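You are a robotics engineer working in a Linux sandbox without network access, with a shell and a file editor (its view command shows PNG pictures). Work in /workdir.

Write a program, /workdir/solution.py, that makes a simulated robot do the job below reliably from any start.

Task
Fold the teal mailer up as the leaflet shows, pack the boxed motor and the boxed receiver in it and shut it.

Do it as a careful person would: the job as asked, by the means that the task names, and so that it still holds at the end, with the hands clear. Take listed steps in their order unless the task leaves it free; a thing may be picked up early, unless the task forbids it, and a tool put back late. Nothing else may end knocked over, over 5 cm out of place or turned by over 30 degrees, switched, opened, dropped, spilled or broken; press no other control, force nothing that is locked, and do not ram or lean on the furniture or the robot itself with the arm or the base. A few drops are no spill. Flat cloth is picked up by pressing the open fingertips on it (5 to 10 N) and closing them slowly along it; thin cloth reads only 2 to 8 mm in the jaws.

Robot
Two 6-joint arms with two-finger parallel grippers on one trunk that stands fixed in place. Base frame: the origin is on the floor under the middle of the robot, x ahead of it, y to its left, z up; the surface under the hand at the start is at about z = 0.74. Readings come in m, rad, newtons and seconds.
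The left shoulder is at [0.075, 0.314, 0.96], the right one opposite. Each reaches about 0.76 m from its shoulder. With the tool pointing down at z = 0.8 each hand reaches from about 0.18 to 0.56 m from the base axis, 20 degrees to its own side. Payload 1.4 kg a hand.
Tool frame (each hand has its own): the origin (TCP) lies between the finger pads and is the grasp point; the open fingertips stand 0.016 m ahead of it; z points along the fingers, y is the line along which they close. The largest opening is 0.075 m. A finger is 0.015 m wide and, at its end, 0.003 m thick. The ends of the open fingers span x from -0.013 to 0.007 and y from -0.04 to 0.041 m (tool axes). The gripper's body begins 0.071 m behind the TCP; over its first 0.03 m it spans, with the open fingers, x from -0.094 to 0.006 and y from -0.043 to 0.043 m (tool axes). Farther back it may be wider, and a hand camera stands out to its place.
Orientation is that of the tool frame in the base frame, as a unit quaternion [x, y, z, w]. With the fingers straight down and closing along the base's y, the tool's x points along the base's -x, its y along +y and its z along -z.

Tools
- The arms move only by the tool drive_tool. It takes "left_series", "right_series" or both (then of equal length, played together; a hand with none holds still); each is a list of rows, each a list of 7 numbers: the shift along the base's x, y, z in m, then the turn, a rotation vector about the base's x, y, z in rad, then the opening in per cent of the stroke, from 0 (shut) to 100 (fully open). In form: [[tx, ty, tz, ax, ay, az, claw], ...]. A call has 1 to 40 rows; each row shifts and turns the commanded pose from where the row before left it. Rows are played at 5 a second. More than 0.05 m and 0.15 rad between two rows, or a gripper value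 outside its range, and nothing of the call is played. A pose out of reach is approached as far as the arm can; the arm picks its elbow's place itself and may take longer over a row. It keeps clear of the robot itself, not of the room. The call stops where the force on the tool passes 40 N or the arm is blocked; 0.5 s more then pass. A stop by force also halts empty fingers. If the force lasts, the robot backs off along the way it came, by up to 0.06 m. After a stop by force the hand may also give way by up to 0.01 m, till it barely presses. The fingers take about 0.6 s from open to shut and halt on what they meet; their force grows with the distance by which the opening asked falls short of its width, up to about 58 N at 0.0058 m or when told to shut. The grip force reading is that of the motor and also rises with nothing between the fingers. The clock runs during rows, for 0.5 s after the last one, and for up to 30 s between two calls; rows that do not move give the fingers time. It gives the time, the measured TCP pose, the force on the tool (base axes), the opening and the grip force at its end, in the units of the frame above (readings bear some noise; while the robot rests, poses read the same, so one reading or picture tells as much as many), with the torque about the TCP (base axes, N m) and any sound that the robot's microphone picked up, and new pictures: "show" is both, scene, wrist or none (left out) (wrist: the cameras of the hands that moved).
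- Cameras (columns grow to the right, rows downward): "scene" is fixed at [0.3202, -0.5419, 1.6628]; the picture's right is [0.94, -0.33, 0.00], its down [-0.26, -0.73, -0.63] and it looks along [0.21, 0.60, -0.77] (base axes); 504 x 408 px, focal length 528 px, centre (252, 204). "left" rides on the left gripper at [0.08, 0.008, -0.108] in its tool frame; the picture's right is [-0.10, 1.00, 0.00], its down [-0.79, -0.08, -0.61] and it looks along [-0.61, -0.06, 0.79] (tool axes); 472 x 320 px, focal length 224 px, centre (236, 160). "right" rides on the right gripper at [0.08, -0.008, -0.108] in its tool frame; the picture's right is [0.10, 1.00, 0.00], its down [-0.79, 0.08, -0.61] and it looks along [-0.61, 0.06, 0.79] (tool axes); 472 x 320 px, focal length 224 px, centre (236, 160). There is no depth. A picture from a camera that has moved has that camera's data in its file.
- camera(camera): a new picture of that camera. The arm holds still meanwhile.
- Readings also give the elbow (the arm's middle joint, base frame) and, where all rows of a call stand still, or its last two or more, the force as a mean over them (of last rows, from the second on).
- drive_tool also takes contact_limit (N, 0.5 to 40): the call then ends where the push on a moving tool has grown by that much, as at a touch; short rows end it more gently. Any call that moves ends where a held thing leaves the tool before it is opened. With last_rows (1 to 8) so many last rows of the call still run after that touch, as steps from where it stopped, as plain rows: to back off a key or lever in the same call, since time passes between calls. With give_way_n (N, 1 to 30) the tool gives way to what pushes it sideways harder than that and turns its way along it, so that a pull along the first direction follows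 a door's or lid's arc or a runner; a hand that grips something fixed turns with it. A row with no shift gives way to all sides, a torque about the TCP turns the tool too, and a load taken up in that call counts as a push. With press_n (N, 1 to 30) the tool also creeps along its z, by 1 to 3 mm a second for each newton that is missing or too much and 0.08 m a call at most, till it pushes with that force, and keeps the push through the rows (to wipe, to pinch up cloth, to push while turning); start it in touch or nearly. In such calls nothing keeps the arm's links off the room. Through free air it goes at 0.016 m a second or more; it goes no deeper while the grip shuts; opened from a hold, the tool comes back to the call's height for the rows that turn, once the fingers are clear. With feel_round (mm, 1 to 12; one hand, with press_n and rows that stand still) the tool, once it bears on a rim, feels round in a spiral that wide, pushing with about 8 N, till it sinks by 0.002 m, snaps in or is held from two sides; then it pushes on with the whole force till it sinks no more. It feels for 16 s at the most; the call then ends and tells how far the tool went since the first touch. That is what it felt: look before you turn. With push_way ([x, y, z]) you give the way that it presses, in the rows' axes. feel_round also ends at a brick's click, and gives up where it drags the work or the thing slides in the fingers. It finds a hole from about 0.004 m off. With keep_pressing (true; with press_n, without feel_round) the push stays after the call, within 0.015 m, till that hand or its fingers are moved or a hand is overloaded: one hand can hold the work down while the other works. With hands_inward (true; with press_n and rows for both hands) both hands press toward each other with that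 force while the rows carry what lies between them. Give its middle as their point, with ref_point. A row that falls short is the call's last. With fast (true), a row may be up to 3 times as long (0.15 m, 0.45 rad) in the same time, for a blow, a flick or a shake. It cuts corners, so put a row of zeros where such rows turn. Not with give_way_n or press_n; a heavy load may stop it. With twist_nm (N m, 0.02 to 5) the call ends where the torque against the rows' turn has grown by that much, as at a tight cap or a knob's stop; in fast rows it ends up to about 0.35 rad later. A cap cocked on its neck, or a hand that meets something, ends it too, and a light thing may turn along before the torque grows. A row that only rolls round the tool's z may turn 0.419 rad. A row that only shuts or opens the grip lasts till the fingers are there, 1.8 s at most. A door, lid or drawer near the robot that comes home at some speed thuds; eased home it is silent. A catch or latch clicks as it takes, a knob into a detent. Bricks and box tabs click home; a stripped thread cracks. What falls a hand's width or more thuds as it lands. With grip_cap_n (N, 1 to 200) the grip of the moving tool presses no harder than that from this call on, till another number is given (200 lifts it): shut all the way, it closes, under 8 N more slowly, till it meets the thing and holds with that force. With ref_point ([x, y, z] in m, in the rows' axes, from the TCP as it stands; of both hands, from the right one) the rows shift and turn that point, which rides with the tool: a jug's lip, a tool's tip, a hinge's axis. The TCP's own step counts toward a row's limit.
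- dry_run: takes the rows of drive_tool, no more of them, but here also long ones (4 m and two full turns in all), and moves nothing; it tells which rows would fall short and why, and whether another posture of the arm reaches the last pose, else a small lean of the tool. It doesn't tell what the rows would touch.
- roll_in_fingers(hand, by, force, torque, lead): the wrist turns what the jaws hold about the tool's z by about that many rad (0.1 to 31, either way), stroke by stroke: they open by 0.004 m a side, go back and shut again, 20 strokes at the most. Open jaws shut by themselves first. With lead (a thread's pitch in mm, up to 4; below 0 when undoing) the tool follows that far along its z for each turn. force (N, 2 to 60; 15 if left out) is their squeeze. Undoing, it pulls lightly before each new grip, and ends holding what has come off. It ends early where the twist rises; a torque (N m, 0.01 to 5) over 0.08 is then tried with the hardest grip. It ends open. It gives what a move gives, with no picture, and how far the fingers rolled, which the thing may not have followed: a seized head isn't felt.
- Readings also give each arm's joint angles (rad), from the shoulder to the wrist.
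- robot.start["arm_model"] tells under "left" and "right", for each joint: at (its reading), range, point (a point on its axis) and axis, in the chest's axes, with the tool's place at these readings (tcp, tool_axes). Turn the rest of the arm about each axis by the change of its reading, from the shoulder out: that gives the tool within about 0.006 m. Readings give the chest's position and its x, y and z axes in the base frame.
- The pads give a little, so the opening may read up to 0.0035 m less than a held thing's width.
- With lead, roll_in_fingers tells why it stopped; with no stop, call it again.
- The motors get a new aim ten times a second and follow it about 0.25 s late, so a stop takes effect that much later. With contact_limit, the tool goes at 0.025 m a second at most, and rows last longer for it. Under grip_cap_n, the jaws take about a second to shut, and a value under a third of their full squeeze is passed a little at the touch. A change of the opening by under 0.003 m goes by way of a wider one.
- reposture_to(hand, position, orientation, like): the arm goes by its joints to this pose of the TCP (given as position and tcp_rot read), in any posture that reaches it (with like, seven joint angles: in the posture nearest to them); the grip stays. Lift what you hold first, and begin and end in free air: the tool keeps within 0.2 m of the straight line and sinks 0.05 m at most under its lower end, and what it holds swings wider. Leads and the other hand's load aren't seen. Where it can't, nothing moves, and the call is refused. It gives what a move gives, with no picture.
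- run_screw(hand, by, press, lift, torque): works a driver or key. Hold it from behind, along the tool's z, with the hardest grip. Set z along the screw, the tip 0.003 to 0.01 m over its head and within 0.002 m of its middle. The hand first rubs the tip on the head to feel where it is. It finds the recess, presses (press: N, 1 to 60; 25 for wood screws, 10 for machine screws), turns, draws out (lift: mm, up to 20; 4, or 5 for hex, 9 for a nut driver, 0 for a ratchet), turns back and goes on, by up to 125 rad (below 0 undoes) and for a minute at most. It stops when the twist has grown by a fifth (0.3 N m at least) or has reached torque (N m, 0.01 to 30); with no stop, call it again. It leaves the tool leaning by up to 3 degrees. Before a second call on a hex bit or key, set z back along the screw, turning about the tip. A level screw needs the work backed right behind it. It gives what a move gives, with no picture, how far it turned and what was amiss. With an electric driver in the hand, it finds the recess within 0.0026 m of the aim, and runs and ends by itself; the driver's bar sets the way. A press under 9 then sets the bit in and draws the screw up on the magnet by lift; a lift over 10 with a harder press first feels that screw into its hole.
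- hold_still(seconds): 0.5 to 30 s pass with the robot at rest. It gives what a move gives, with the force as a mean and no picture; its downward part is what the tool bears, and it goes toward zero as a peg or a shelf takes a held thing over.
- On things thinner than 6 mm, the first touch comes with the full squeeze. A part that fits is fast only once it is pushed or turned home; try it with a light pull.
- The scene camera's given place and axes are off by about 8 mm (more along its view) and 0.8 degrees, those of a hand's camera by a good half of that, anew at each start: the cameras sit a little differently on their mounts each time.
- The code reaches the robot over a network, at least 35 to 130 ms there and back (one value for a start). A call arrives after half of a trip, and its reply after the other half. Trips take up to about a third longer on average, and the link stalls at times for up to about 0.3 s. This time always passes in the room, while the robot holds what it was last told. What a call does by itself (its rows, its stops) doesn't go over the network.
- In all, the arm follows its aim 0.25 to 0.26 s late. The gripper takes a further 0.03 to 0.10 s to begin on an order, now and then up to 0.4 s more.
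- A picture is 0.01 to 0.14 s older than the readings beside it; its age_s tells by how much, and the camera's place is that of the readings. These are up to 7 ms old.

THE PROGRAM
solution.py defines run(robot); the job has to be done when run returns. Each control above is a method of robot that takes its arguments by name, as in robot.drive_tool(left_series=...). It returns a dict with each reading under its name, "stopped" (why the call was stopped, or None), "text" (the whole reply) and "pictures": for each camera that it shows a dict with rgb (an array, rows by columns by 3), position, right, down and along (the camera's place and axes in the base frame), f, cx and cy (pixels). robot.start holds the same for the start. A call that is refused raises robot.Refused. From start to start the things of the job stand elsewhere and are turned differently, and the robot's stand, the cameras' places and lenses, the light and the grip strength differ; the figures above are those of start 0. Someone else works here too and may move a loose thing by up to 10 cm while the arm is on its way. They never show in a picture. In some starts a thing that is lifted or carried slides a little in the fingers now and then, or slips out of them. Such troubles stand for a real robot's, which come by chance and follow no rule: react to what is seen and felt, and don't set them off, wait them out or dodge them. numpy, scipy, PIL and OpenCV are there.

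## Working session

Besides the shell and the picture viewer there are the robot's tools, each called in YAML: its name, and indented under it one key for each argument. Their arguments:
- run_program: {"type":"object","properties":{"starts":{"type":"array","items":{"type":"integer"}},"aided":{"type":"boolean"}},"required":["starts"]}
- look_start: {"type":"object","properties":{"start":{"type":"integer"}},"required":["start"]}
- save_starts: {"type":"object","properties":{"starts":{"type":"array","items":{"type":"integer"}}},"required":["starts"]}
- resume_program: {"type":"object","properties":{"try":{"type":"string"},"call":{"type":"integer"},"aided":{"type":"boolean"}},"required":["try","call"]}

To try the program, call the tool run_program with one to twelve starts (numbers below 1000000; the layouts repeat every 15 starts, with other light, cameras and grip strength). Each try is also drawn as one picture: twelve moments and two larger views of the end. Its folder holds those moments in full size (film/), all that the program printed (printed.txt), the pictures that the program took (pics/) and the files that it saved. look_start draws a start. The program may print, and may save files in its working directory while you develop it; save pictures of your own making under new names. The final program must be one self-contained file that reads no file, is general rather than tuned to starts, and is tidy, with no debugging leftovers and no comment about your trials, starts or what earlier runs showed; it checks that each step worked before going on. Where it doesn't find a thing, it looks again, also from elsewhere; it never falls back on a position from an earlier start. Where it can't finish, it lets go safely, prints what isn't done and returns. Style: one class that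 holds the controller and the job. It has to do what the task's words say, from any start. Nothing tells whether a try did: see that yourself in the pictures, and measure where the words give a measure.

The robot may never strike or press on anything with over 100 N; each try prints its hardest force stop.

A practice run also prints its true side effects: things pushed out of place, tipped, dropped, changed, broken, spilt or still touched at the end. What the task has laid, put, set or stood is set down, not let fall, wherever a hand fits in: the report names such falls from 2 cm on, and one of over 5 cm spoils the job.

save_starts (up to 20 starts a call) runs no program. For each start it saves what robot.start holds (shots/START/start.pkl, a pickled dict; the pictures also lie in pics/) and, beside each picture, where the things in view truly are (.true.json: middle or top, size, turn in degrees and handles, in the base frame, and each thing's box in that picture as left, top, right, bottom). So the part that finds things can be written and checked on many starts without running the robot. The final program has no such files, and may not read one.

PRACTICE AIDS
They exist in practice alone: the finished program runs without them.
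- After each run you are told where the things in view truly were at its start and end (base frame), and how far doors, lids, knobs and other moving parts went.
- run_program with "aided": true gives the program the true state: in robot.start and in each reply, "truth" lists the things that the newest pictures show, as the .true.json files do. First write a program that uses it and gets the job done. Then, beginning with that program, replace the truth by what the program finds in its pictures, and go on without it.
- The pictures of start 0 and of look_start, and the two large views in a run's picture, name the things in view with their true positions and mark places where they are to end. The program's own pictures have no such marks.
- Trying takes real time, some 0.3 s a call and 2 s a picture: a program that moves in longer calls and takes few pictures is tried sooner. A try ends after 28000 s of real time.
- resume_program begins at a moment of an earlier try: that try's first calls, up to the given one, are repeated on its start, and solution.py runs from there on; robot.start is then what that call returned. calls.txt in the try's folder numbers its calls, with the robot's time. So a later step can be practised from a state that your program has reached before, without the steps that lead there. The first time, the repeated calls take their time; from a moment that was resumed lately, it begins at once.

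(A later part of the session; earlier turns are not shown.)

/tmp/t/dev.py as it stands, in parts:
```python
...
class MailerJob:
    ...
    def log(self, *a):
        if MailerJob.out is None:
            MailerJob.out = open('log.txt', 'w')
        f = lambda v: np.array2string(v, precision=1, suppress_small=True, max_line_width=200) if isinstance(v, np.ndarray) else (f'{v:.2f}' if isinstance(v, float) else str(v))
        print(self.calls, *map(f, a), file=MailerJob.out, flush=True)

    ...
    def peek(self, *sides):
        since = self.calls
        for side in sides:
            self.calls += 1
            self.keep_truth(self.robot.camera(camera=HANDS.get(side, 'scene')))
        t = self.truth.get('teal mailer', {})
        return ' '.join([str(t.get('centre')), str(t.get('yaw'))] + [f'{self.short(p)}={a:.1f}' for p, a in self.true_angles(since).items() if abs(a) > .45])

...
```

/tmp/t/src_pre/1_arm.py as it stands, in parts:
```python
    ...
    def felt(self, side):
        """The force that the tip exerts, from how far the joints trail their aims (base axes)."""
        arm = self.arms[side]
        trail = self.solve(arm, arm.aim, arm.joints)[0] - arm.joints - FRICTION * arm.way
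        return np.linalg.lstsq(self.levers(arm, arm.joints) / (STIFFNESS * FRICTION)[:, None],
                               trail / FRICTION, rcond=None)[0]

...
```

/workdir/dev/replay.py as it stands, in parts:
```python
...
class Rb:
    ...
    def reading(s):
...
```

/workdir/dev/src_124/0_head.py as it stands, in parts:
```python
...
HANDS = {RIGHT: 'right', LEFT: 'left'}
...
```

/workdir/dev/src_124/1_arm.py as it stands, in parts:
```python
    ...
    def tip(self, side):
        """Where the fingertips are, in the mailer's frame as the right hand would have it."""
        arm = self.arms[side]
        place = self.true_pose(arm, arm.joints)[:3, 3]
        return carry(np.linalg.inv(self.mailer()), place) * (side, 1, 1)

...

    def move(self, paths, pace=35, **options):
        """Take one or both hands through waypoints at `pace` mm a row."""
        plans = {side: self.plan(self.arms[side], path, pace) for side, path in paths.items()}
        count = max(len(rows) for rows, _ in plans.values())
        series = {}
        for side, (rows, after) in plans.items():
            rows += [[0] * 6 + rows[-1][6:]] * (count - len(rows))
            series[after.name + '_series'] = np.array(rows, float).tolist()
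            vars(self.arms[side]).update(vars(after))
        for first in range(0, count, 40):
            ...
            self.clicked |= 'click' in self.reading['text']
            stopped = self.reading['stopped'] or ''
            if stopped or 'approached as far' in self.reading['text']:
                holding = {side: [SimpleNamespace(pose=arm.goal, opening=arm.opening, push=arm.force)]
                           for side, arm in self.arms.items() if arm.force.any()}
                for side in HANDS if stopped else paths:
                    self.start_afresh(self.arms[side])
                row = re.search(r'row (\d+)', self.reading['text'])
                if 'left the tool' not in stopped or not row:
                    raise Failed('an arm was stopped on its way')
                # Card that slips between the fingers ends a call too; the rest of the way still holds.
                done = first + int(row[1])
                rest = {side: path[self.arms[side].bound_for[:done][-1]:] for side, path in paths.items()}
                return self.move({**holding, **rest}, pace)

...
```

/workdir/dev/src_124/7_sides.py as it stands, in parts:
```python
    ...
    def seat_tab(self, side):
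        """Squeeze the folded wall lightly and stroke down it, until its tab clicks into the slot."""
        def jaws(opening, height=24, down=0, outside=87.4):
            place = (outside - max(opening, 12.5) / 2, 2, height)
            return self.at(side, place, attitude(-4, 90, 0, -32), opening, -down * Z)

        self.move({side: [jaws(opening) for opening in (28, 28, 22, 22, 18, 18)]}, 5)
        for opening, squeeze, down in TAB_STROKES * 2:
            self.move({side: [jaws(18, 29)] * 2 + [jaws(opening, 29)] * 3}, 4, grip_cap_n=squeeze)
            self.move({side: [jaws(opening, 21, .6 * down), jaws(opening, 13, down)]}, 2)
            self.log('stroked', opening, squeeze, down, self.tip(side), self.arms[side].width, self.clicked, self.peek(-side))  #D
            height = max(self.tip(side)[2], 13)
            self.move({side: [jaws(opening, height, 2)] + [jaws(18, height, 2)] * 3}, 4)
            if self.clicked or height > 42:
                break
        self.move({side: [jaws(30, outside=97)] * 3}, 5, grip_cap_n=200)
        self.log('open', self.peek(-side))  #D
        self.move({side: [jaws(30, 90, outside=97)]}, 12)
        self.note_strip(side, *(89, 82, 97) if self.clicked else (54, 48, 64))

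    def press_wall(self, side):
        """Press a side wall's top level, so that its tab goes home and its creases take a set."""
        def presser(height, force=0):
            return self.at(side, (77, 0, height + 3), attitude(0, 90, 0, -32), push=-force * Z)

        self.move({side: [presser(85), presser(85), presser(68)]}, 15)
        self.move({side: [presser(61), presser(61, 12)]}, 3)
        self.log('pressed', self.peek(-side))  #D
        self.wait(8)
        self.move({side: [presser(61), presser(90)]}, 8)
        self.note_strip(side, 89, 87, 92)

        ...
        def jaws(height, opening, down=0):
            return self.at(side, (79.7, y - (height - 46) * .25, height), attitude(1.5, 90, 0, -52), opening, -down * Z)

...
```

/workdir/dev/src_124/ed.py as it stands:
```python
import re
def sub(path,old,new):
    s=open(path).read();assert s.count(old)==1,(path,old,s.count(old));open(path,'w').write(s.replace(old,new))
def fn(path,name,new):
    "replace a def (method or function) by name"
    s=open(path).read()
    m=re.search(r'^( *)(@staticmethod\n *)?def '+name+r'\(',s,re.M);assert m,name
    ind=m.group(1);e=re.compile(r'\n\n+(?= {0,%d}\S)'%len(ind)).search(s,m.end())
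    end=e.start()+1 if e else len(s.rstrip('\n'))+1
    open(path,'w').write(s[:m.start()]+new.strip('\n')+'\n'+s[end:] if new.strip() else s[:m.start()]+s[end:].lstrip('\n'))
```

```bash
cd /workdir/src; python3 - <<'E'
from ed import *
sub('1_arm.py','''    def move(self, paths, pace=35, **options):
        """Take one or both hands through waypoints at `pace` mm a row."""''','''    def move(self, paths, pace=35, past_jolt=False, **options):
        """Take one or both hands through waypoints at `pace` mm a row.

        With `past_jolt`, go on once after a stop by a force that has passed again.
        """''')
sub('1_arm.py','''                if 'left the tool' not in stopped or not row:
''','''                load = max(np.linalg.norm(self.reading[HANDS[side] + '_force']) for side in paths)
                if not row or not ('left the tool' in stopped or past_jolt and stopped and load < 15):
''')
sub('7_sides.py',"[jaws(opening, height, 2)] + [jaws(18, height, 2)] * 3}, 4)","[jaws(opening, height, 2)] * 3 + [jaws(18, height, 2)] * 3}, 4, past_jolt=True)")
sub('7_sides.py',"[presser(61), presser(61, 12)]}, 3)\n","[presser(61), presser(61, 20)]}, 3)\n")
sub('7_sides.py',"self.log('pressed', self.peek(-side))","self.log('pressed', self.tip(side), self.felt(side), self.peek(-side))")
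E
grep -n "^HANDS" 0_head.py; ./mk.py
```

```text
23:HANDS = {RIGHT: 'right', LEFT: 'left'}
```

run_program:
  starts: [153,315,321,148]
  aided: true

```text
start 153: the program ran to its end; ended at 1219 s after 590 calls; force stops 0; side effects: none; picture: runs/126_start153/film.png
truly, at the start (base frame, m): teal mailer middle [0.452, -0.034, 0.741], turned -96.0 degrees; boxed motor middle [0.39, 0.242, 0.75], turned 45.0 degrees; teal mailer inside top [0.456, -0.034, 0.743], turned -96.0 degrees; boxed receiver middle [0.404, -0.3, 0.748], turned 23.0 degrees; pink drone battery middle [0.37, 0.42, 0.753], turned -93.0 degrees; stubby aerial middle [0.368, 0.51, 0.761], turned -90.0 degrees; purple thumb nut middle [0.368, 0.563, 0.748], turned -90.0 degrees; yellow push-on propeller middle [0.498, 0.408, 0.748], turned -39.0 degrees; teal mailer right front ear middle [0.371, -0.125, 0.741], turned to -0.0 degrees (shut 90.0, open 0.0); red push-on propeller middle [0.498, 0.533, 0.748], turned -70.0 degrees; teal mailer front wall middle [0.379, -0.026, 0.741], turned to 0.0 degrees (shut 90.0, open 0.0); teal mailer right outer wall middle [0.441, -0.145, 0.741], turned to -0.0 degrees (shut 90.0, open 0.0); teal mailer right wall top middle [0.437, -0.177, 0.741], turned to -0.0 degrees (shut 90.0, open 0.0); teal mailer right inner wall middle [0.434, -0.208, 0.741], turned to -0.0 degrees (shut 90.0, open 0.0); teal mailer left front ear middle [0.39, 0.072, 0.741], turned to -0.0 degrees (shut 90.0, open 0.0); top plate middle [0.368, 0.725, 0.746], turned -88.0 degrees
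truly, at the end (base frame, m): teal mailer right wall top middle [0.414, -0.088, 0.799], turned to 85.7 degrees (shut 90.0, open 0.0); teal mailer left wall top middle [0.404, 0.072, 0.799], turned to 86.9 degrees (shut 90.0, open 0.0); teal mailer right lid wing middle [0.419, -0.08, 0.776], turned to 90.9 degrees (shut 90.0, open 0.0); teal mailer right outer wall middle [0.414, -0.092, 0.77], turned to 89.5 degrees (shut 90.0, open 0.0); teal mailer left lid wing middle [0.41, 0.064, 0.776], turned to 88.9 degrees (shut 90.0, open 0.0); teal mailer right inner wall middle [0.414, -0.085, 0.771], turned to 93.5 degrees (shut 90.0, open 0.0); teal mailer left outer wall middle [0.404, 0.075, 0.77], turned to 89.5 degrees (shut 90.0, open 0.0); teal mailer left inner wall middle [0.404, 0.068, 0.771], turned to 92.3 degrees (shut 90.0, open 0.0); teal mailer lid middle [0.413, -0.008, 0.796], turned to 95.5 degrees (shut 90.0, open 0.0); teal mailer back wall middle [0.455, -0.005, 0.77], turned to 87.5 degrees (shut 90.0, open 0.0); teal mailer tuck flap middle [0.369, -0.011, 0.769], turned to 83.6 degrees (shut 90.0, open 0.0); teal mailer front wall middle [0.365, -0.011, 0.77], turned to 91.2 degrees (shut 90.0, open 0.0); yellow push-on propeller middle [0.498, 0.408, 0.748], turned -39.0 degrees; leaflet middle [0.787, -0.122, 0.873], turned -95.0 degrees; pink drone battery middle [0.37, 0.42, 0.753], turned -93.0 degrees; yellow push-on propeller middle [0.624, 0.412, 0.748], turned -8.0 degrees
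truly, parts that move: teal mailer right front ear turns from 90 (shut) to 0 (open) degrees: -0 at the start, -5.6 to 164.7 on the way, 89.3 at the end; teal mailer front wall turns from 90 (shut) to 0 (open) degrees: 0 at the start, 0 to 137.5 on the way, 91.2 at the end; teal mailer right outer wall turns from 90 (shut) to 0 (open) degrees: -0 at the start, -0 to 90.4 on the way, 89.5 at the end; teal mailer right wall top turns from 90 (shut) to 0 (open) degrees: -0 at the start, -0 to 89 on the way, 85.7 at the end; teal mailer right inner wall turns from 90 (shut) to 0 (open) degrees: -0 at the start, -0 to 108.9 on the way, 93.5 at the end; teal mailer left front ear turns from 90 (shut) to 0 (open) degrees: -0 at the start, -5.6 to 155.2 on the way, 89.3 at the end; teal mailer left inner wall turns from 90 (shut) to 0 (open) degrees: -0 at the start, -0 to 111.5 on the way, 92.3 at the end; teal mailer left wall top turns from 90 (shut) to 0 (open) degrees: -0 at the start, -0 to 88.8 on the way, 86.9 at the end
The lid does not go in: a hand is held up.
The mailer is folded, packed and shut.

start 315: the program ran to its end; ended at 1001 s after 506 calls; force stops 0; side effects: none; picture: runs/126_start315/film.png
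truly, at the start (base frame, m): teal mailer middle [0.445, 0.081, 0.741], turned -65.0 degrees; boxed motor middle [0.509, 0.268, 0.75], turned 137.0 degrees; teal mailer inside top [0.449, 0.082, 0.743], turned -65.0 degrees; boxed receiver middle [0.626, -0.143, 0.748], turned 17.0 degrees; guard post middle [0.44, -0.46, 0.784], turned -90.0 degrees; guard post middle [0.44, -0.505, 0.784], turned -90.0 degrees; guard post middle [0.44, -0.415, 0.784], turned -90.0 degrees; red thumb nut middle [0.366, -0.455, 0.747], turned -90.0 degrees; stubby aerial middle [0.368, 0.61, 0.761], turned -90.0 degrees; brass spacer block middle [0.366, -0.535, 0.746], turned -87.0 degrees; pink drone battery middle [0.37, 0.52, 0.753], turned -93.0 degrees; red thumb nut middle [0.366, -0.403, 0.747], turned -90.0 degrees; purple thumb nut middle [0.368, 0.663, 0.748], turned -90.0 degrees; yellow push-on propeller middle [0.498, 0.508, 0.748], turned -39.0 degrees; load cell middle [0.366, -0.696, 0.753], turned -90.0 degrees; red push-on propeller middle [0.498, 0.633, 0.748], turned -70.0 degrees
truly, at the end (base frame, m): teal mailer right wall top middle [0.429, -0.076, 0.799], turned to 85.7 degrees (shut 90.0, open 0.0); teal mailer left wall top middle [0.403, 0.083, 0.799], turned to 87.3 degrees (shut 90.0, open 0.0); teal mailer right outer wall middle [0.43, -0.079, 0.77], turned to 89.5 degrees (shut 90.0, open 0.0); teal mailer right lid wing middle [0.432, -0.067, 0.776], turned to 91.0 degrees (shut 90.0, open 0.0); teal mailer right inner wall middle [0.429, -0.072, 0.771], turned to 93.6 degrees (shut 90.0, open 0.0); teal mailer left lid wing middle [0.409, 0.075, 0.776], turned to 90.7 degrees (shut 90.0, open 0.0); teal mailer left outer wall middle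 [0.403, 0.086, 0.77], turned to 89.5 degrees (shut 90.0, open 0.0); teal mailer left inner wall middle [0.404, 0.079, 0.771], turned to 92.0 degrees (shut 90.0, open 0.0); teal mailer lid middle [0.419, 0.004, 0.797], turned to 93.4 degrees (shut 90.0, open 0.0); teal mailer back wall middle [0.461, 0.011, 0.77], turned to 89.2 degrees (shut 90.0, open 0.0); teal mailer front wall middle [0.373, -0.004, 0.77], turned to 91.3 degrees (shut 90.0, open 0.0); guard post middle [0.44, -0.415, 0.784], turned -90.0 degrees; red thumb nut middle [0.366, -0.403, 0.747], turned -90.0 degrees; leaflet middle [0.829, -0.096, 0.873], turned -82.0 degrees; red thumb nut middle [0.366, -0.455, 0.747], turned -90.0 degrees; guard ring middle [0.584, -0.467, 0.748], turned 0.0 degrees
truly, parts that move: teal mailer left front ear turns from 90 (shut) to 0 (open) degrees: 0 at the start, -4.3 to 161.4 on the way, 89.4 at the end; teal mailer left inner wall turns from 90 (shut) to 0 (open) degrees: -0 at the start, -0 to 111.2 on the way, 92 at the end; teal mailer left wall top turns from 90 (shut) to 0 (open) degrees: -0 at the start, -0 to 89.4 on the way, 87.3 at the end; teal mailer left outer wall turns from 90 (shut) to 0 (open) degrees: 0 at the start, 0 to 91.8 on the way, 89.5 at the end; teal mailer left back ear turns from 90 (shut) to 0 (open) degrees: 0 at the start, 0 to 149.5 on the way, 89.3 at the end; teal mailer front wall turns from 90 (shut) to 0 (open) degrees: -0 at the start, -0 to 136.8 on the way, 91.3 at the end; teal mailer right front ear turns from 90 (shut) to 0 (open) degrees: -0 at the start, -4.3 to 157.1 on the way, 89.4 at the end; teal mailer back wall turns from 90 (shut) to 0 (open) degrees: -0 at the start, -0 to 98.8 on the way, 89.2 at the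 end
The mailer is folded, packed and shut.

start 321: the program ran to its end; ended at 969 s after 499 calls; force stops 0; side effects: none; picture: runs/126_start321/film.png
truly, at the start (base frame, m): teal mailer middle [0.404, -0.028, 0.741], turned -74.0 degrees; boxed motor middle [0.315, 0.216, 0.75], turned -140.0 degrees; teal mailer inside top [0.408, -0.026, 0.743], turned -74.0 degrees; boxed receiver middle [0.361, -0.377, 0.748], turned -51.0 degrees; teal mailer right front ear middle [0.363, -0.143, 0.741], turned to -0.0 degrees (shut 90.0, open 0.0); teal mailer right outer wall middle [0.436, -0.135, 0.741], turned to -0.0 degrees (shut 90.0, open 0.0); teal mailer right wall top middle [0.444, -0.166, 0.741], turned to -0.0 degrees (shut 90.0, open 0.0); teal mailer right inner wall middle [0.453, -0.195, 0.741], turned to -0.0 degrees (shut 90.0, open 0.0); teal mailer front wall middle [0.334, -0.048, 0.741], turned to 0.0 degrees (shut 90.0, open 0.0); teal mailer left front ear middle [0.308, 0.047, 0.741], turned to -0.0 degrees (shut 90.0, open 0.0); teal mailer right back ear middle [0.5, -0.103, 0.741], turned to 0.0 degrees (shut 90.0, open 0.0); teal mailer left wall top middle [0.364, 0.111, 0.741], turned to -0.0 degrees (shut 90.0, open 0.0); teal mailer left inner wall middle [0.355, 0.14, 0.741], turned to -0.0 degrees (shut 90.0, open 0.0); teal mailer left outer wall middle [0.373, 0.08, 0.741], turned to -0.0 degrees (shut 90.0, open 0.0); teal mailer back wall middle [0.475, -0.007, 0.741], turned to -0.0 degrees (shut 90.0, open 0.0); teal mailer left back ear middle [0.445, 0.087, 0.741], turned to 0.0 degrees (shut 90.0, open 0.0)
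truly, at the end (base frame, m): teal mailer right wall top middle [0.406, -0.101, 0.799], turned to 87.2 degrees (shut 90.0, open 0.0); teal mailer left wall top middle [0.392, 0.058, 0.799], turned to 87.5 degrees (shut 90.0, open 0.0); teal mailer right lid wing middle [0.41, -0.093, 0.776], turned to 88.9 degrees (shut 90.0, open 0.0); teal mailer right outer wall middle [0.407, -0.105, 0.77], turned to 89.5 degrees (shut 90.0, open 0.0); teal mailer right inner wall middle [0.406, -0.098, 0.771], turned to 92.1 degrees (shut 90.0, open 0.0); teal mailer left lid wing middle [0.396, 0.05, 0.776], turned to 90.4 degrees (shut 90.0, open 0.0); teal mailer left outer wall middle [0.392, 0.062, 0.77], turned to 89.5 degrees (shut 90.0, open 0.0); teal mailer left inner wall middle [0.392, 0.055, 0.771], turned to 91.8 degrees (shut 90.0, open 0.0); teal mailer lid middle [0.402, -0.021, 0.797], turned to 93.4 degrees (shut 90.0, open 0.0); teal mailer back wall middle [0.444, -0.017, 0.77], turned to 89.2 degrees (shut 90.0, open 0.0); teal mailer front wall middle [0.356, -0.025, 0.77], turned to 91.3 degrees (shut 90.0, open 0.0); leaflet middle [0.742, 0.064, 0.873], turned -89.0 degrees; guard post middle [0.34, -0.465, 0.784], turned -90.0 degrees; yellow push-on propeller middle [0.524, 0.462, 0.748], turned -8.0 degrees; red thumb nut middle [0.266, -0.453, 0.747], turned -90.0 degrees; guard post middle [0.34, -0.51, 0.784], turned -90.0 degrees
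truly, parts that move: teal mailer right front ear turns from 90 (shut) to 0 (open) degrees: -0 at the start, -9.1 to 159.8 on the way, 89.4 at the end; teal mailer right outer wall turns from 90 (shut) to 0 (open) degrees: -0 at the start, -0 to 90.4 on the way, 89.5 at the end; teal mailer right wall top turns from 90 (shut) to 0 (open) degrees: -0 at the start, -0 to 91 on the way, 87.2 at the end; teal mailer right inner wall turns from 90 (shut) to 0 (open) degrees: -0 at the start, -0 to 110.8 on the way, 92.1 at the end; teal mailer front wall turns from 90 (shut) to 0 (open) degrees: 0 at the start, 0 to 139.2 on the way, 91.3 at the end; teal mailer left front ear turns from 90 (shut) to 0 (open) degrees: -0 at the start, -9.1 to 154.4 on the way, 89.3 at the end; teal mailer right back ear turns from 90 (shut) to 0 (open) degrees: 0 at the start, 0 to 142.1 on the way, 89.2 at the end; teal mailer left wall top turns from 90 (shut) to 0 (open) degrees: -0 at the start, -0 to 90.4 on the way, 87.5 at the end
The mailer is folded, packed and shut.

start 148: the program ran to its end; ended at 1134 s after 612 calls; force stops 0; side effects: none; picture: runs/126_start148/film.png
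truly, at the start (base frame, m): teal mailer middle [0.468, -0.016, 0.741], turned 103.0 degrees; boxed motor middle [0.307, 0.187, 0.75], turned -104.0 degrees; teal mailer inside top [0.464, -0.017, 0.743], turned 103.0 degrees; boxed receiver middle [0.389, -0.21, 0.748], turned -70.0 degrees; teal mailer right lid wing middle [0.307, 0.042, 0.741], turned to 0.0 degrees (shut 90.0, open 0.0); teal mailer left lid wing middle [0.348, -0.138, 0.741], turned to 0.0 degrees (shut 90.0, open 0.0); teal mailer right back ear middle [0.376, 0.065, 0.741], turned to 0.0 degrees (shut 90.0, open 0.0); teal mailer left back ear middle [0.421, -0.128, 0.741], turned to 0.0 degrees (shut 90.0, open 0.0); teal mailer right wall top middle [0.436, 0.124, 0.741], turned to -0.0 degrees (shut 90.0, open 0.0); teal mailer right outer wall middle [0.443, 0.093, 0.741], turned to -0.0 degrees (shut 90.0, open 0.0); teal mailer right inner wall middle [0.429, 0.154, 0.741], turned to -0.0 degrees (shut 90.0, open 0.0); teal mailer lid middle [0.327, -0.048, 0.741], turned to -0.0 degrees (shut 90.0, open 0.0); teal mailer back wall middle [0.397, -0.032, 0.741], turned to -0.0 degrees (shut 90.0, open 0.0); teal mailer tuck flap middle [0.261, -0.063, 0.741], turned to -0.0 degrees (shut 90.0, open 0.0); teal mailer left wall top middle [0.5, -0.156, 0.741], turned to -0.0 degrees (shut 90.0, open 0.0); teal mailer left inner wall middle [0.507, -0.186, 0.741], turned to -0.0 degrees (shut 90.0, open 0.0)
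truly, at the end (base frame, m): teal mailer right wall top middle [0.418, -0.075, 0.799], turned to 90.1 degrees (shut 90.0, open 0.0); teal mailer left wall top middle [0.395, 0.083, 0.798], turned to 90.9 degrees (shut 90.0, open 0.0); teal mailer right outer wall middle [0.418, -0.079, 0.77], turned to 89.5 degrees (shut 90.0, open 0.0); teal mailer right lid wing middle [0.421, -0.067, 0.776], turned to 88.9 degrees (shut 90.0, open 0.0); teal mailer right inner wall middle [0.417, -0.072, 0.771], turned to 89.2 degrees (shut 90.0, open 0.0); teal mailer left lid wing middle [0.4, 0.075, 0.776], turned to 92.3 degrees (shut 90.0, open 0.0); teal mailer left outer wall middle [0.394, 0.087, 0.77], turned to 89.5 degrees (shut 90.0, open 0.0); teal mailer left inner wall middle [0.395, 0.08, 0.771], turned to 88.3 degrees (shut 90.0, open 0.0); teal mailer lid middle [0.408, 0.004, 0.796], turned to 93.5 degrees (shut 90.0, open 0.0); teal mailer back wall middle [0.451, 0.01, 0.77], turned to 89.3 degrees (shut 90.0, open 0.0); teal mailer front wall middle [0.363, -0.002, 0.77], turned to 91.3 degrees (shut 90.0, open 0.0); leaflet middle [0.712, -0.031, 0.873], turned -96.0 degrees; yellow push-on propeller middle [0.524, 0.412, 0.748], turned -8.0 degrees; yellow push-on propeller middle [0.398, 0.408, 0.748], turned -39.0 degrees; pink drone battery middle [0.27, 0.42, 0.753], turned -93.0 degrees; guard post middle [0.34, -0.515, 0.784], turned -90.0 degrees
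truly, parts that move: teal mailer right lid wing turns from 90 (shut) to 0 (open) degrees: 0 at the start, 0 to 146.9 on the way, 88.9 at the end; teal mailer left lid wing turns from 90 (shut) to 0 (open) degrees: 0 at the start, 0 to 155.5 on the way, 92.3 at the end; teal mailer right back ear turns from 90 (shut) to 0 (open) degrees: 0 at the start, 0 to 147.8 on the way, 89.2 at the end; teal mailer left back ear turns from 90 (shut) to 0 (open) degrees: 0 at the start, 0 to 146.3 on the way, 89.3 at the end; teal mailer right wall top turns from 90 (shut) to 0 (open) degrees: -0 at the start, -0 to 94.2 on the way, 90.1 at the end; teal mailer right outer wall turns from 90 (shut) to 0 (open) degrees: -0 at the start, -0.1 to 90.4 on the way, 89.5 at the end; teal mailer right inner wall turns from 90 (shut) to 0 (open) degrees: -0 at the start, -0 to 110.7 on the way, 89.2 at the end; teal mailer lid turns from 90 (shut) to 0 (open) degrees: -0 at the start, -40.1 to 101.3 on the way, 93.5 at the end
The mailer is folded, packed and shut.
```

```bash
cd /workdir; python3 dev/stat.py 125 | cut -c1-200; grep -E "^[0-9]+ pressed|TROUBLE|40 N" runs/125_*/log.txt | sed 's/R[fb]e=[0-9.]* //g; s/L[fb]e=[0-9.]* //g' | cut -c6-230
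```

```text
grep: runs/125_*/log.txt: No such file or directory
```

```bash
cd /workdir/src; ./mk.py final; python3 ../dev/lint.py ../solution.py | grep -v unused; awk 'length>120' ../solution.py; grep -c "truth\|self.log\|peek\|#D" ../solution.py; cp ../solution.py ../dev/final_127.py; cd ..; python3 dev/stat.py 126 | cut -c1-200; for d in runs/124_* runs/126_*; do echo $d $(stat -c %y $d/film.png | cut -c12-19); done
```

```text
0
126/148 .C.C wrap b ? t 73 12 94 52 | f 82 b 81 | steer 11 max 3 go 82 81 101 | end 91 89 93 90 90
126/153 C.C wrap b ? t 75 12 88 57 | f 80 b 79 | steer 17 max 19 go 80 79 6 80 79 85 | end 91 87 95 85 86
126/315 .CC wrap b ? t 75 12 89 62 | f 79 b 79 | steer 11 max 4 go 79 79 103 | end 91 89 93 85 87
126/321 .CC wrap b ? t 74 12 91 58 | f 80 b 80 | steer 11 max 4 go 80 79 103 | end 91 89 93 87 87
runs/124_start315 00:00:00
runs/124_start316 00:00:00
runs/124_start317 00:00:00
runs/124_start318 00:00:00
runs/124_start319 00:00:00
runs/124_start320 00:00:00
runs/124_start321 00:00:00
runs/124_start322 00:00:00
runs/124_start323 00:00:00
runs/124_start324 00:00:00
runs/126_start148 00:00:00
runs/126_start153 00:00:00
runs/126_start315 00:00:00
runs/126_start321 00:00:00
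```

run_program:
  starts: [325,326,327,328,329,330]

```text
start 325: the program ran to its end; ended at 1057 s after 501 calls; force stops 0; side effects: none; picture: runs/127_start325/film.png
truly, at the start (base frame, m): teal mailer middle [0.391, 0.067, 0.741], turned -76.0 degrees; boxed motor middle [0.548, 0.307, 0.75], turned 119.0 degrees; teal mailer inside top [0.395, 0.068, 0.743], turned -76.0 degrees; boxed receiver middle [0.587, -0.097, 0.748], turned 71.0 degrees; guard post middle [0.44, -0.46, 0.784], turned -90.0 degrees; guard post middle [0.44, -0.505, 0.784], turned -90.0 degrees; guard post middle [0.44, -0.415, 0.784], turned -90.0 degrees; red thumb nut middle [0.366, -0.455, 0.747], turned -90.0 degrees; stubby aerial middle [0.368, 0.61, 0.761], turned -90.0 degrees; red thumb nut middle [0.366, -0.403, 0.747], turned -90.0 degrees; brass spacer block middle [0.366, -0.535, 0.746], turned -87.0 degrees; pink drone battery middle [0.37, 0.52, 0.753], turned -93.0 degrees; purple thumb nut middle [0.368, 0.663, 0.748], turned -90.0 degrees; yellow push-on propeller middle [0.498, 0.508, 0.748], turned -39.0 degrees; guard ring middle [0.584, -0.467, 0.748], turned 0.0 degrees; red push-on propeller middle [0.498, 0.633, 0.748], turned -70.0 degrees
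truly, at the end (base frame, m): teal mailer middle [0.41, -0.011, 0.741], turned -79.0 degrees; boxed motor middle [0.397, 0.03, 0.753], turned 10.0 degrees; boxed receiver middle [0.415, -0.045, 0.751], turned 101.0 degrees; teal mailer right lid wing middle [0.431, -0.079, 0.808], turned to 94.5 degrees (shut 90.0, open 0.0); teal mailer right wall top middle [0.425, -0.09, 0.799], turned to 88.3 degrees (shut 90.0, open 0.0); teal mailer left lid wing middle [0.405, 0.059, 0.808], turned to 95.9 degrees (shut 90.0, open 0.0); teal mailer left wall top middle [0.395, 0.068, 0.799], turned to 88.3 degrees (shut 90.0, open 0.0); teal mailer left back ear middle [0.425, 0.073, 0.771], turned to 89.2 degrees (shut 90.0, open 0.0); teal mailer right back ear middle [0.454, -0.084, 0.771], turned to 89.2 degrees (shut 90.0, open 0.0); teal mailer right outer wall middle [0.425, -0.093, 0.77], turned to 89.3 degrees (shut 90.0, open 0.0); teal mailer left outer wall middle [0.394, 0.071, 0.77], turned to 89.3 degrees (shut 90.0, open 0.0); teal mailer lid middle [0.43, -0.007, 0.824], turned to 62.4 degrees (shut 90.0, open 0.0); teal mailer left inner wall middle [0.395, 0.064, 0.771], turned to 91.0 degrees (shut 90.0, open 0.0); teal mailer right front ear middle [0.379, -0.098, 0.774], turned to 89.2 degrees (shut 90.0, open 0.0); teal mailer tuck flap middle [0.374, -0.018, 0.84], turned to 61.6 degrees (shut 90.0, open 0.0); teal mailer left front ear middle [0.349, 0.059, 0.774], turned to 89.1 degrees (shut 90.0, open 0.0)
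truly, parts that move: teal mailer left front ear turns from 90 (shut) to 0 (open) degrees: -0 at the start, -8 to 153.8 on the way, 89.1 at the end; teal mailer left wall top turns from 90 (shut) to 0 (open) degrees: -0 at the start, -0 to 91.7 on the way, 88.3 at the end; teal mailer left inner wall turns from 90 (shut) to 0 (open) degrees: -0 at the start, -0 to 112.5 on the way, 91 at the end; teal mailer left outer wall turns from 90 (shut) to 0 (open) degrees: -0 at the start, -0 to 92 on the way, 89.3 at the end; teal mailer left back ear turns from 90 (shut) to 0 (open) degrees: 0 at the start, 0 to 150.4 on the way, 89.2 at the end; teal mailer front wall turns from 90 (shut) to 0 (open) degrees: 0 at the start, -0.1 to 138.6 on the way, 51.6 at the end; teal mailer right front ear turns from 90 (shut) to 0 (open) degrees: -0 at the start, -8 to 160.7 on the way, 89.2 at the end; teal mailer right inner wall turns from 90 (shut) to 0 (open) degrees: -0 at the start, -0 to 111.8 on the way, 91 at the end
Stopped: could not tuck the lid in. Not done: shut the lid; square the mailer

start 326: the program ran to its end; ended at 983 s after 444 calls; force stops 0; side effects: none; picture: runs/127_start326/film.png
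truly, at the start (base frame, m): teal mailer middle [0.485, -0.05, 0.741], turned -88.0 degrees; boxed motor middle [0.521, 0.229, 0.75], turned -107.0 degrees; teal mailer inside top [0.489, -0.05, 0.743], turned -88.0 degrees; boxed receiver middle [0.601, -0.247, 0.748], turned -136.0 degrees; red thumb nut middle [0.416, -0.555, 0.747], turned -90.0 degrees; red thumb nut middle [0.416, -0.503, 0.747], turned -90.0 degrees; brass spacer block middle [0.416, -0.635, 0.746], turned -87.0 degrees; guard post middle [0.49, -0.56, 0.784], turned -90.0 degrees; guard post middle [0.49, -0.515, 0.784], turned -90.0 degrees; guard post middle [0.49, -0.605, 0.784], turned -90.0 degrees; stubby aerial middle [0.418, 0.51, 0.761], turned -90.0 degrees; pink drone battery middle [0.42, 0.42, 0.753], turned -93.0 degrees; purple thumb nut middle [0.418, 0.563, 0.748], turned -90.0 degrees; load cell middle [0.416, -0.796, 0.753], turned -90.0 degrees; yellow push-on propeller middle [0.548, 0.408, 0.748], turned -39.0 degrees; red push-on propeller middle [0.548, 0.533, 0.748], turned -70.0 degrees
truly, at the end (base frame, m): teal mailer right wall top middle [0.413, -0.096, 0.799], turned to 86.9 degrees (shut 90.0, open 0.0); teal mailer left wall top middle [0.387, 0.062, 0.799], turned to 88.0 degrees (shut 90.0, open 0.0); teal mailer right outer wall middle [0.413, -0.099, 0.77], turned to 89.5 degrees (shut 90.0, open 0.0); teal mailer left lid wing middle [0.393, 0.055, 0.776], turned to 90.8 degrees (shut 90.0, open 0.0); teal mailer right inner wall middle [0.412, -0.092, 0.771], turned to 92.4 degrees (shut 90.0, open 0.0); teal mailer left outer wall middle [0.386, 0.066, 0.77], turned to 89.5 degrees (shut 90.0, open 0.0); teal mailer left inner wall middle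 [0.388, 0.059, 0.771], turned to 91.3 degrees (shut 90.0, open 0.0); teal mailer lid middle [0.402, -0.016, 0.796], turned to 94.2 degrees (shut 90.0, open 0.0); teal mailer back wall middle [0.444, -0.01, 0.77], turned to 88.9 degrees (shut 90.0, open 0.0); teal mailer front wall middle [0.357, -0.024, 0.77], turned to 91.3 degrees (shut 90.0, open 0.0); pink drone battery middle [0.42, 0.42, 0.753], turned -93.0 degrees; yellow push-on propeller middle [0.548, 0.408, 0.748], turned -39.0 degrees; guard post middle [0.49, -0.515, 0.784], turned -90.0 degrees; red thumb nut middle [0.416, -0.503, 0.747], turned -90.0 degrees; stubby aerial middle [0.418, 0.51, 0.761], turned -90.0 degrees; guard post middle [0.49, -0.56, 0.784], turned -90.0 degrees
truly, parts that move: teal mailer right front ear turns from 90 (shut) to 0 (open) degrees: -0 at the start, -6.2 to 160.7 on the way, 89.4 at the end; teal mailer front wall turns from 90 (shut) to 0 (open) degrees: 0 at the start, 0 to 137.8 on the way, 91.3 at the end; teal mailer left front ear turns from 90 (shut) to 0 (open) degrees: -0 at the start, -6.2 to 157.1 on the way, 89.4 at the end; teal mailer right wall top turns from 90 (shut) to 0 (open) degrees: -0 at the start, -0 to 90.9 on the way, 86.9 at the end; teal mailer left inner wall turns from 90 (shut) to 0 (open) degrees: -0 at the start, -0 to 109.2 on the way, 91.3 at the end; teal mailer right outer wall turns from 90 (shut) to 0 (open) degrees: -0 at the start, -0.1 to 90.5 on the way, 89.5 at the end; teal mailer right inner wall turns from 90 (shut) to 0 (open) degrees: -0 at the start, -0 to 110.7 on the way, 92.4 at the end; teal mailer left wall top turns from 90 (shut) to 0 (open) degrees: -0 at the start, -0 to 89.6 on the way, 88 at the end
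The mailer is folded, packed and shut.

start 327: the program ran to its end; ended at 1006 s after 493 calls; force stops 0; side effects: none; picture: runs/127_start327/film.png
truly, at the start (base frame, m): teal mailer middle [0.383, -0.101, 0.741], turned -4.0 degrees; boxed motor middle [0.324, 0.246, 0.75], turned -78.0 degrees; teal mailer inside top [0.383, -0.097, 0.743], turned -4.0 degrees; boxed receiver middle [0.451, -0.274, 0.748], turned 162.0 degrees; teal mailer left lid wing middle [0.302, 0.05, 0.741], turned to 0.0 degrees (shut 90.0, open 0.0); teal mailer left back ear middle [0.29, -0.022, 0.741], turned to 0.0 degrees (shut 90.0, open 0.0); teal mailer lid middle [0.394, 0.043, 0.741], turned to -0.0 degrees (shut 90.0, open 0.0); teal mailer tuck flap middle [0.399, 0.111, 0.741], turned to -0.0 degrees (shut 90.0, open 0.0); teal mailer left outer wall middle [0.271, -0.092, 0.741], turned to -0.0 degrees (shut 90.0, open 0.0); teal mailer back wall middle [0.389, -0.028, 0.741], turned to -0.0 degrees (shut 90.0, open 0.0); teal mailer left wall top middle [0.24, -0.09, 0.741], turned to -0.0 degrees (shut 90.0, open 0.0); teal mailer left inner wall middle [0.209, -0.087, 0.741], turned to -0.0 degrees (shut 90.0, open 0.0); guard post middle [0.34, -0.51, 0.784], turned -90.0 degrees; guard post middle [0.34, -0.465, 0.784], turned -90.0 degrees; guard post middle [0.34, -0.555, 0.784], turned -90.0 degrees; red thumb nut middle [0.266, -0.505, 0.747], turned -90.0 degrees
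truly, at the end (base frame, m): teal mailer right wall top middle [0.424, -0.077, 0.799], turned to 90.0 degrees (shut 90.0, open 0.0); teal mailer left wall top middle [0.4, 0.082, 0.798], turned to 90.6 degrees (shut 90.0, open 0.0); teal mailer right outer wall middle [0.425, -0.08, 0.77], turned to 89.5 degrees (shut 90.0, open 0.0); teal mailer right lid wing middle [0.427, -0.068, 0.776], turned to 90.4 degrees (shut 90.0, open 0.0); teal mailer right inner wall middle [0.424, -0.073, 0.771], turned to 89.3 degrees (shut 90.0, open 0.0); teal mailer left lid wing middle [0.405, 0.073, 0.776], turned to 91.8 degrees (shut 90.0, open 0.0); teal mailer left outer wall middle [0.4, 0.085, 0.77], turned to 89.5 degrees (shut 90.0, open 0.0); teal mailer left inner wall middle [0.401, 0.078, 0.771], turned to 88.7 degrees (shut 90.0, open 0.0); teal mailer lid middle [0.415, 0.003, 0.797], turned to 93.3 degrees (shut 90.0, open 0.0); teal mailer back wall middle [0.457, 0.009, 0.77], turned to 89.2 degrees (shut 90.0, open 0.0); teal mailer front wall middle [0.369, -0.004, 0.77], turned to 91.3 degrees (shut 90.0, open 0.0); leaflet middle [0.759, -0.032, 0.873], turned -92.0 degrees; yellow push-on propeller middle [0.398, 0.458, 0.748], turned -39.0 degrees; guard post middle [0.34, -0.465, 0.784], turned -90.0 degrees; guard ring middle [0.484, -0.517, 0.748], turned 0.0 degrees; red thumb nut middle [0.266, -0.453, 0.747], turned -90.0 degrees
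truly, parts that move: teal mailer left lid wing turns from 90 (shut) to 0 (open) degrees: 0 at the start, 0 to 154.4 on the way, 91.8 at the end; teal mailer left back ear turns from 90 (shut) to 0 (open) degrees: 0 at the start, 0 to 149.3 on the way, 89.3 at the end; teal mailer lid turns from 90 (shut) to 0 (open) degrees: -0 at the start, -41.1 to 101.8 on the way, 93.3 at the end; teal mailer tuck flap turns from 90 (shut) to 0 (open) degrees: -0 at the start, -3.3 to 104.1 on the way, 86.1 at the end; teal mailer left outer wall turns from 90 (shut) to 0 (open) degrees: -0 at the start, -0 to 90.8 on the way, 89.5 at the end; teal mailer back wall turns from 90 (shut) to 0 (open) degrees: -0 at the start, -0 to 98.9 on the way, 89.2 at the end; teal mailer left wall top turns from 90 (shut) to 0 (open) degrees: -0 at the start, -0 to 92.9 on the way, 90.6 at the end; teal mailer left inner wall turns from 90 (shut) to 0 (open) degrees: -0 at the start, -0 to 111.1 on the way, 88.7 at the end
The mailer is folded, packed and shut.

start 328: the program ran to its end; ended at 1071 s after 556 calls; force stops 0; side effects: none; picture: runs/127_start328/film.png
truly, at the start (base frame, m): teal mailer middle [0.468, -0.016, 0.741], turned 103.0 degrees; boxed motor middle [0.307, 0.187, 0.75], turned -104.0 degrees; teal mailer inside top [0.464, -0.017, 0.743], turned 103.0 degrees; boxed receiver middle [0.389, -0.21, 0.748], turned -70.0 degrees; teal mailer left lid wing middle [0.348, -0.138, 0.741], turned to 0.0 degrees (shut 90.0, open 0.0); teal mailer right lid wing middle [0.307, 0.042, 0.741], turned to 0.0 degrees (shut 90.0, open 0.0); teal mailer right back ear middle [0.376, 0.065, 0.741], turned to 0.0 degrees (shut 90.0, open 0.0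); teal mailer left back ear middle [0.421, -0.128, 0.741], turned to 0.0 degrees (shut 90.0, open 0.0); teal mailer right wall top middle [0.436, 0.124, 0.741], turned to -0.0 degrees (shut 90.0, open 0.0); teal mailer right outer wall middle [0.443, 0.093, 0.741], turned to -0.0 degrees (shut 90.0, open 0.0); teal mailer lid middle [0.327, -0.048, 0.741], turned to -0.0 degrees (shut 90.0, open 0.0); teal mailer right inner wall middle [0.429, 0.154, 0.741], turned to -0.0 degrees (shut 90.0, open 0.0); teal mailer tuck flap middle [0.261, -0.063, 0.741], turned to -0.0 degrees (shut 90.0, open 0.0); teal mailer left wall top middle [0.5, -0.156, 0.741], turned to -0.0 degrees (shut 90.0, open 0.0); teal mailer left outer wall middle [0.493, -0.125, 0.741], turned to -0.0 degrees (shut 90.0, open 0.0); teal mailer back wall middle [0.397, -0.032, 0.741], turned to -0.0 degrees (shut 90.0, open 0.0)
truly, at the end (base frame, m): teal mailer right wall top middle [0.413, -0.074, 0.799], turned to 87.5 degrees (shut 90.0, open 0.0); teal mailer left wall top middle [0.376, 0.082, 0.799], turned to 87.8 degrees (shut 90.0, open 0.0); teal mailer right outer wall middle [0.413, -0.078, 0.77], turned to 89.5 degrees (shut 90.0, open 0.0); teal mailer right lid wing middle [0.415, -0.066, 0.776], turned to 88.9 degrees (shut 90.0, open 0.0); teal mailer right inner wall middle [0.412, -0.071, 0.771], turned to 91.8 degrees (shut 90.0, open 0.0); teal mailer left lid wing middle [0.382, 0.073, 0.776], turned to 94.2 degrees (shut 90.0, open 0.0); teal mailer left outer wall middle [0.375, 0.085, 0.77], turned to 89.5 degrees (shut 90.0, open 0.0); teal mailer left inner wall middle [0.377, 0.078, 0.771], turned to 91.5 degrees (shut 90.0, open 0.0); teal mailer lid middle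 [0.397, 0.004, 0.796], turned to 93.4 degrees (shut 90.0, open 0.0); teal mailer back wall middle [0.438, 0.014, 0.77], turned to 89.2 degrees (shut 90.0, open 0.0); teal mailer front wall middle [0.352, -0.006, 0.77], turned to 91.3 degrees (shut 90.0, open 0.0); leaflet middle [0.72, -0.028, 0.873], turned -95.0 degrees; yellow push-on propeller middle [0.398, 0.408, 0.748], turned -39.0 degrees; pink drone battery middle [0.27, 0.42, 0.753], turned -93.0 degrees; guard post middle [0.34, -0.515, 0.784], turned -90.0 degrees; red push-on propeller middle [0.398, 0.533, 0.748], turned -70.0 degrees
truly, parts that move: teal mailer left lid wing turns from 90 (shut) to 0 (open) degrees: 0 at the start, 0 to 159.8 on the way, 94.2 at the end; teal mailer right lid wing turns from 90 (shut) to 0 (open) degrees: 0 at the start, 0 to 149.4 on the way, 88.9 at the end; teal mailer right back ear turns from 90 (shut) to 0 (open) degrees: 0 at the start, 0 to 144.5 on the way, 89.3 at the end; teal mailer left back ear turns from 90 (shut) to 0 (open) degrees: 0 at the start, 0 to 151.9 on the way, 89.3 at the end; teal mailer right wall top turns from 90 (shut) to 0 (open) degrees: -0 at the start, -0 to 91.5 on the way, 87.5 at the end; teal mailer right outer wall turns from 90 (shut) to 0 (open) degrees: -0 at the start, -0.1 to 90.4 on the way, 89.5 at the end; teal mailer lid turns from 90 (shut) to 0 (open) degrees: -0 at the start, -41 to 102.9 on the way, 93.4 at the end; teal mailer right inner wall turns from 90 (shut) to 0 (open) degrees: -0 at the start, -0 to 111.1 on the way, 91.8 at the end
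The mailer is folded, packed and shut.

start 329: the program ran to its end; ended at 974 s after 449 calls; force stops 0; side effects: none; picture: runs/127_start329/film.png
truly, at the start (base frame, m): teal mailer middle [0.452, -0.05, 0.741], turned -70.0 degrees; boxed motor middle [0.419, 0.248, 0.75], turned 100.0 degrees; teal mailer inside top [0.456, -0.049, 0.743], turned -70.0 degrees; boxed receiver middle [0.444, -0.355, 0.748], turned 108.0 degrees; teal mailer front wall middle [0.384, -0.075, 0.741], turned to 0.0 degrees (shut 90.0, open 0.0); teal mailer left front ear middle [0.351, 0.018, 0.741], turned to -0.0 degrees (shut 90.0, open 0.0); teal mailer right front ear middle [0.42, -0.168, 0.741], turned to -0.0 degrees (shut 90.0, open 0.0); teal mailer left inner wall middle [0.391, 0.114, 0.741], turned to -0.0 degrees (shut 90.0, open 0.0); teal mailer left wall top middle [0.402, 0.085, 0.741], turned to -0.0 degrees (shut 90.0, open 0.0); teal mailer left outer wall middle [0.413, 0.055, 0.741], turned to -0.0 degrees (shut 90.0, open 0.0); teal mailer right outer wall middle [0.492, -0.155, 0.741], turned to -0.0 degrees (shut 90.0, open 0.0); teal mailer right wall top middle [0.503, -0.185, 0.741], turned to -0.0 degrees (shut 90.0, open 0.0); teal mailer right inner wall middle [0.514, -0.214, 0.741], turned to -0.0 degrees (shut 90.0, open 0.0); teal mailer left back ear middle [0.485, 0.068, 0.741], turned to 0.0 degrees (shut 90.0, open 0.0); teal mailer back wall middle [0.521, -0.024, 0.741], turned to -0.0 degrees (shut 90.0, open 0.0); teal mailer right back ear middle [0.554, -0.118, 0.741], turned to 0.0 degrees (shut 90.0, open 0.0)
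truly, at the end (base frame, m): teal mailer right wall top middle [0.418, -0.081, 0.799], turned to 87.2 degrees (shut 90.0, open 0.0); teal mailer left wall top middle [0.395, 0.078, 0.799], turned to 88.6 degrees (shut 90.0, open 0.0); teal mailer right outer wall middle [0.418, -0.084, 0.77], turned to 89.5 degrees (shut 90.0, open 0.0); teal mailer right inner wall middle [0.417, -0.077, 0.771], turned to 92.0 degrees (shut 90.0, open 0.0); teal mailer left lid wing middle [0.401, 0.071, 0.776], turned to 88.9 degrees (shut 90.0, open 0.0); teal mailer left outer wall middle [0.395, 0.081, 0.77], turned to 89.5 degrees (shut 90.0, open 0.0); teal mailer left inner wall middle [0.396, 0.074, 0.771], turned to 90.6 degrees (shut 90.0, open 0.0); teal mailer lid middle [0.409, -0.001, 0.796], turned to 94.2 degrees (shut 90.0, open 0.0); teal mailer back wall middle [0.451, 0.005, 0.77], turned to 88.9 degrees (shut 90.0, open 0.0); teal mailer front wall middle [0.363, -0.008, 0.77], turned to 91.3 degrees (shut 90.0, open 0.0); yellow push-on propeller middle [0.498, 0.408, 0.748], turned -39.0 degrees; pink drone battery middle [0.37, 0.42, 0.753], turned -93.0 degrees; guard post middle [0.44, -0.515, 0.784], turned -90.0 degrees; stubby aerial middle [0.368, 0.51, 0.761], turned -90.0 degrees; leaflet middle [0.844, -0.039, 0.873], turned -93.0 degrees; red push-on propeller middle [0.498, 0.533, 0.748], turned -70.0 degrees
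truly, parts that move: teal mailer front wall turns from 90 (shut) to 0 (open) degrees: 0 at the start, 0 to 138.9 on the way, 91.3 at the end; teal mailer left front ear turns from 90 (shut) to 0 (open) degrees: -0 at the start, -8.5 to 152.1 on the way, 89.3 at the end; teal mailer right front ear turns from 90 (shut) to 0 (open) degrees: -0 at the start, -8.5 to 165.2 on the way, 89.4 at the end; teal mailer left inner wall turns from 90 (shut) to 0 (open) degrees: -0 at the start, -0 to 111.3 on the way, 90.6 at the end; teal mailer left wall top turns from 90 (shut) to 0 (open) degrees: -0 at the start, -0 to 90.5 on the way, 88.6 at the end; teal mailer left outer wall turns from 90 (shut) to 0 (open) degrees: -0 at the start, -0 to 91 on the way, 89.5 at the end; teal mailer right outer wall turns from 90 (shut) to 0 (open) degrees: -0 at the start, -0.1 to 90.5 on the way, 89.5 at the end; teal mailer right wall top turns from 90 (shut) to 0 (open) degrees: -0 at the start, -0 to 91.3 on the way, 87.2 at the end
The mailer is folded, packed and shut.

start 330: the program ran to its end; ended at 949 s after 441 calls; force stops 0; side effects: none; picture: runs/127_start330/film.png
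truly, at the start (base frame, m): teal mailer middle [0.445, 0.081, 0.741], turned -65.0 degrees; boxed motor middle [0.509, 0.268, 0.75], turned 137.0 degrees; teal mailer inside top [0.449, 0.082, 0.743], turned -65.0 degrees; boxed receiver middle [0.626, -0.143, 0.748], turned 17.0 degrees; teal mailer left inner wall middle [0.372, 0.239, 0.742], turned to -0.0 degrees (shut 90.0, open 0.0); teal mailer left wall top middle [0.385, 0.211, 0.742], turned to -0.0 degrees (shut 90.0, open 0.0); teal mailer left outer wall middle [0.398, 0.182, 0.742], turned to 0.0 degrees (shut 90.0, open 0.0); teal mailer left front ear middle [0.339, 0.141, 0.742], turned to 0.0 degrees (shut 90.0, open 0.0); teal mailer left back ear middle [0.468, 0.2, 0.741], turned to 0.0 degrees (shut 90.0, open 0.0); teal mailer left lid wing middle [0.537, 0.225, 0.741], turned to -0.0 degrees (shut 90.0, open 0.0); red thumb nut middle [0.366, -0.455, 0.747], turned -90.0 degrees; red thumb nut middle [0.366, -0.403, 0.747], turned -90.0 degrees; guard post middle [0.44, -0.415, 0.784], turned -90.0 degrees; guard post middle [0.44, -0.46, 0.784], turned -90.0 degrees; teal mailer front wall middle [0.379, 0.05, 0.742], turned to -0.0 degrees (shut 90.0, open 0.0); guard post middle [0.44, -0.505, 0.784], turned -90.0 degrees
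truly, at the end (base frame, m): teal mailer right wall top middle [0.425, -0.085, 0.799], turned to 87.6 degrees (shut 90.0, open 0.0); teal mailer left wall top middle [0.402, 0.074, 0.799], turned to 88.3 degrees (shut 90.0, open 0.0); teal mailer right outer wall middle [0.425, -0.088, 0.77], turned to 89.5 degrees (shut 90.0, open 0.0); teal mailer right lid wing middle [0.427, -0.075, 0.776], turned to 92.5 degrees (shut 90.0, open 0.0); teal mailer right inner wall middle [0.424, -0.081, 0.771], turned to 91.6 degrees (shut 90.0, open 0.0); teal mailer left lid wing middle [0.407, 0.067, 0.776], turned to 88.9 degrees (shut 90.0, open 0.0); teal mailer left outer wall middle [0.402, 0.078, 0.77], turned to 89.5 degrees (shut 90.0, open 0.0); teal mailer left inner wall middle [0.403, 0.07, 0.771], turned to 90.9 degrees (shut 90.0, open 0.0); teal mailer lid middle [0.416, -0.005, 0.796], turned to 93.5 degrees (shut 90.0, open 0.0); teal mailer back wall middle [0.458, 0.001, 0.77], turned to 89.2 degrees (shut 90.0, open 0.0); teal mailer front wall middle [0.37, -0.011, 0.77], turned to 91.3 degrees (shut 90.0, open 0.0); guard post middle [0.44, -0.415, 0.784], turned -90.0 degrees; red thumb nut middle [0.366, -0.403, 0.747], turned -90.0 degrees; red thumb nut middle [0.366, -0.455, 0.747], turned -90.0 degrees; leaflet middle [0.829, -0.096, 0.873], turned -82.0 degrees; yellow push-on propeller middle [0.498, 0.508, 0.748], turned -39.0 degrees
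truly, parts that move: teal mailer left inner wall turns from 90 (shut) to 0 (open) degrees: -0 at the start, -0 to 112.1 on the way, 90.9 at the end; teal mailer left wall top turns from 90 (shut) to 0 (open) degrees: -0 at the start, -0 to 89.4 on the way, 88.3 at the end; teal mailer left outer wall turns from 90 (shut) to 0 (open) degrees: 0 at the start, 0 to 91 on the way, 89.5 at the end; teal mailer left front ear turns from 90 (shut) to 0 (open) degrees: 0 at the start, -5.2 to 157.9 on the way, 89.4 at the end; teal mailer left back ear turns from 90 (shut) to 0 (open) degrees: 0 at the start, 0 to 143.6 on the way, 89.3 at the end; teal mailer left lid wing turns from 90 (shut) to 0 (open) degrees: -0 at the start, -0 to 148.6 on the way, 88.9 at the end; teal mailer front wall turns from 90 (shut) to 0 (open) degrees: -0 at the start, -0 to 137.2 on the way, 91.3 at the end; teal mailer right front ear turns from 90 (shut) to 0 (open) degrees: -0 at the start, -5.2 to 159.3 on the way, 89.4 at the end
The mailer is folded, packed and shut.
```

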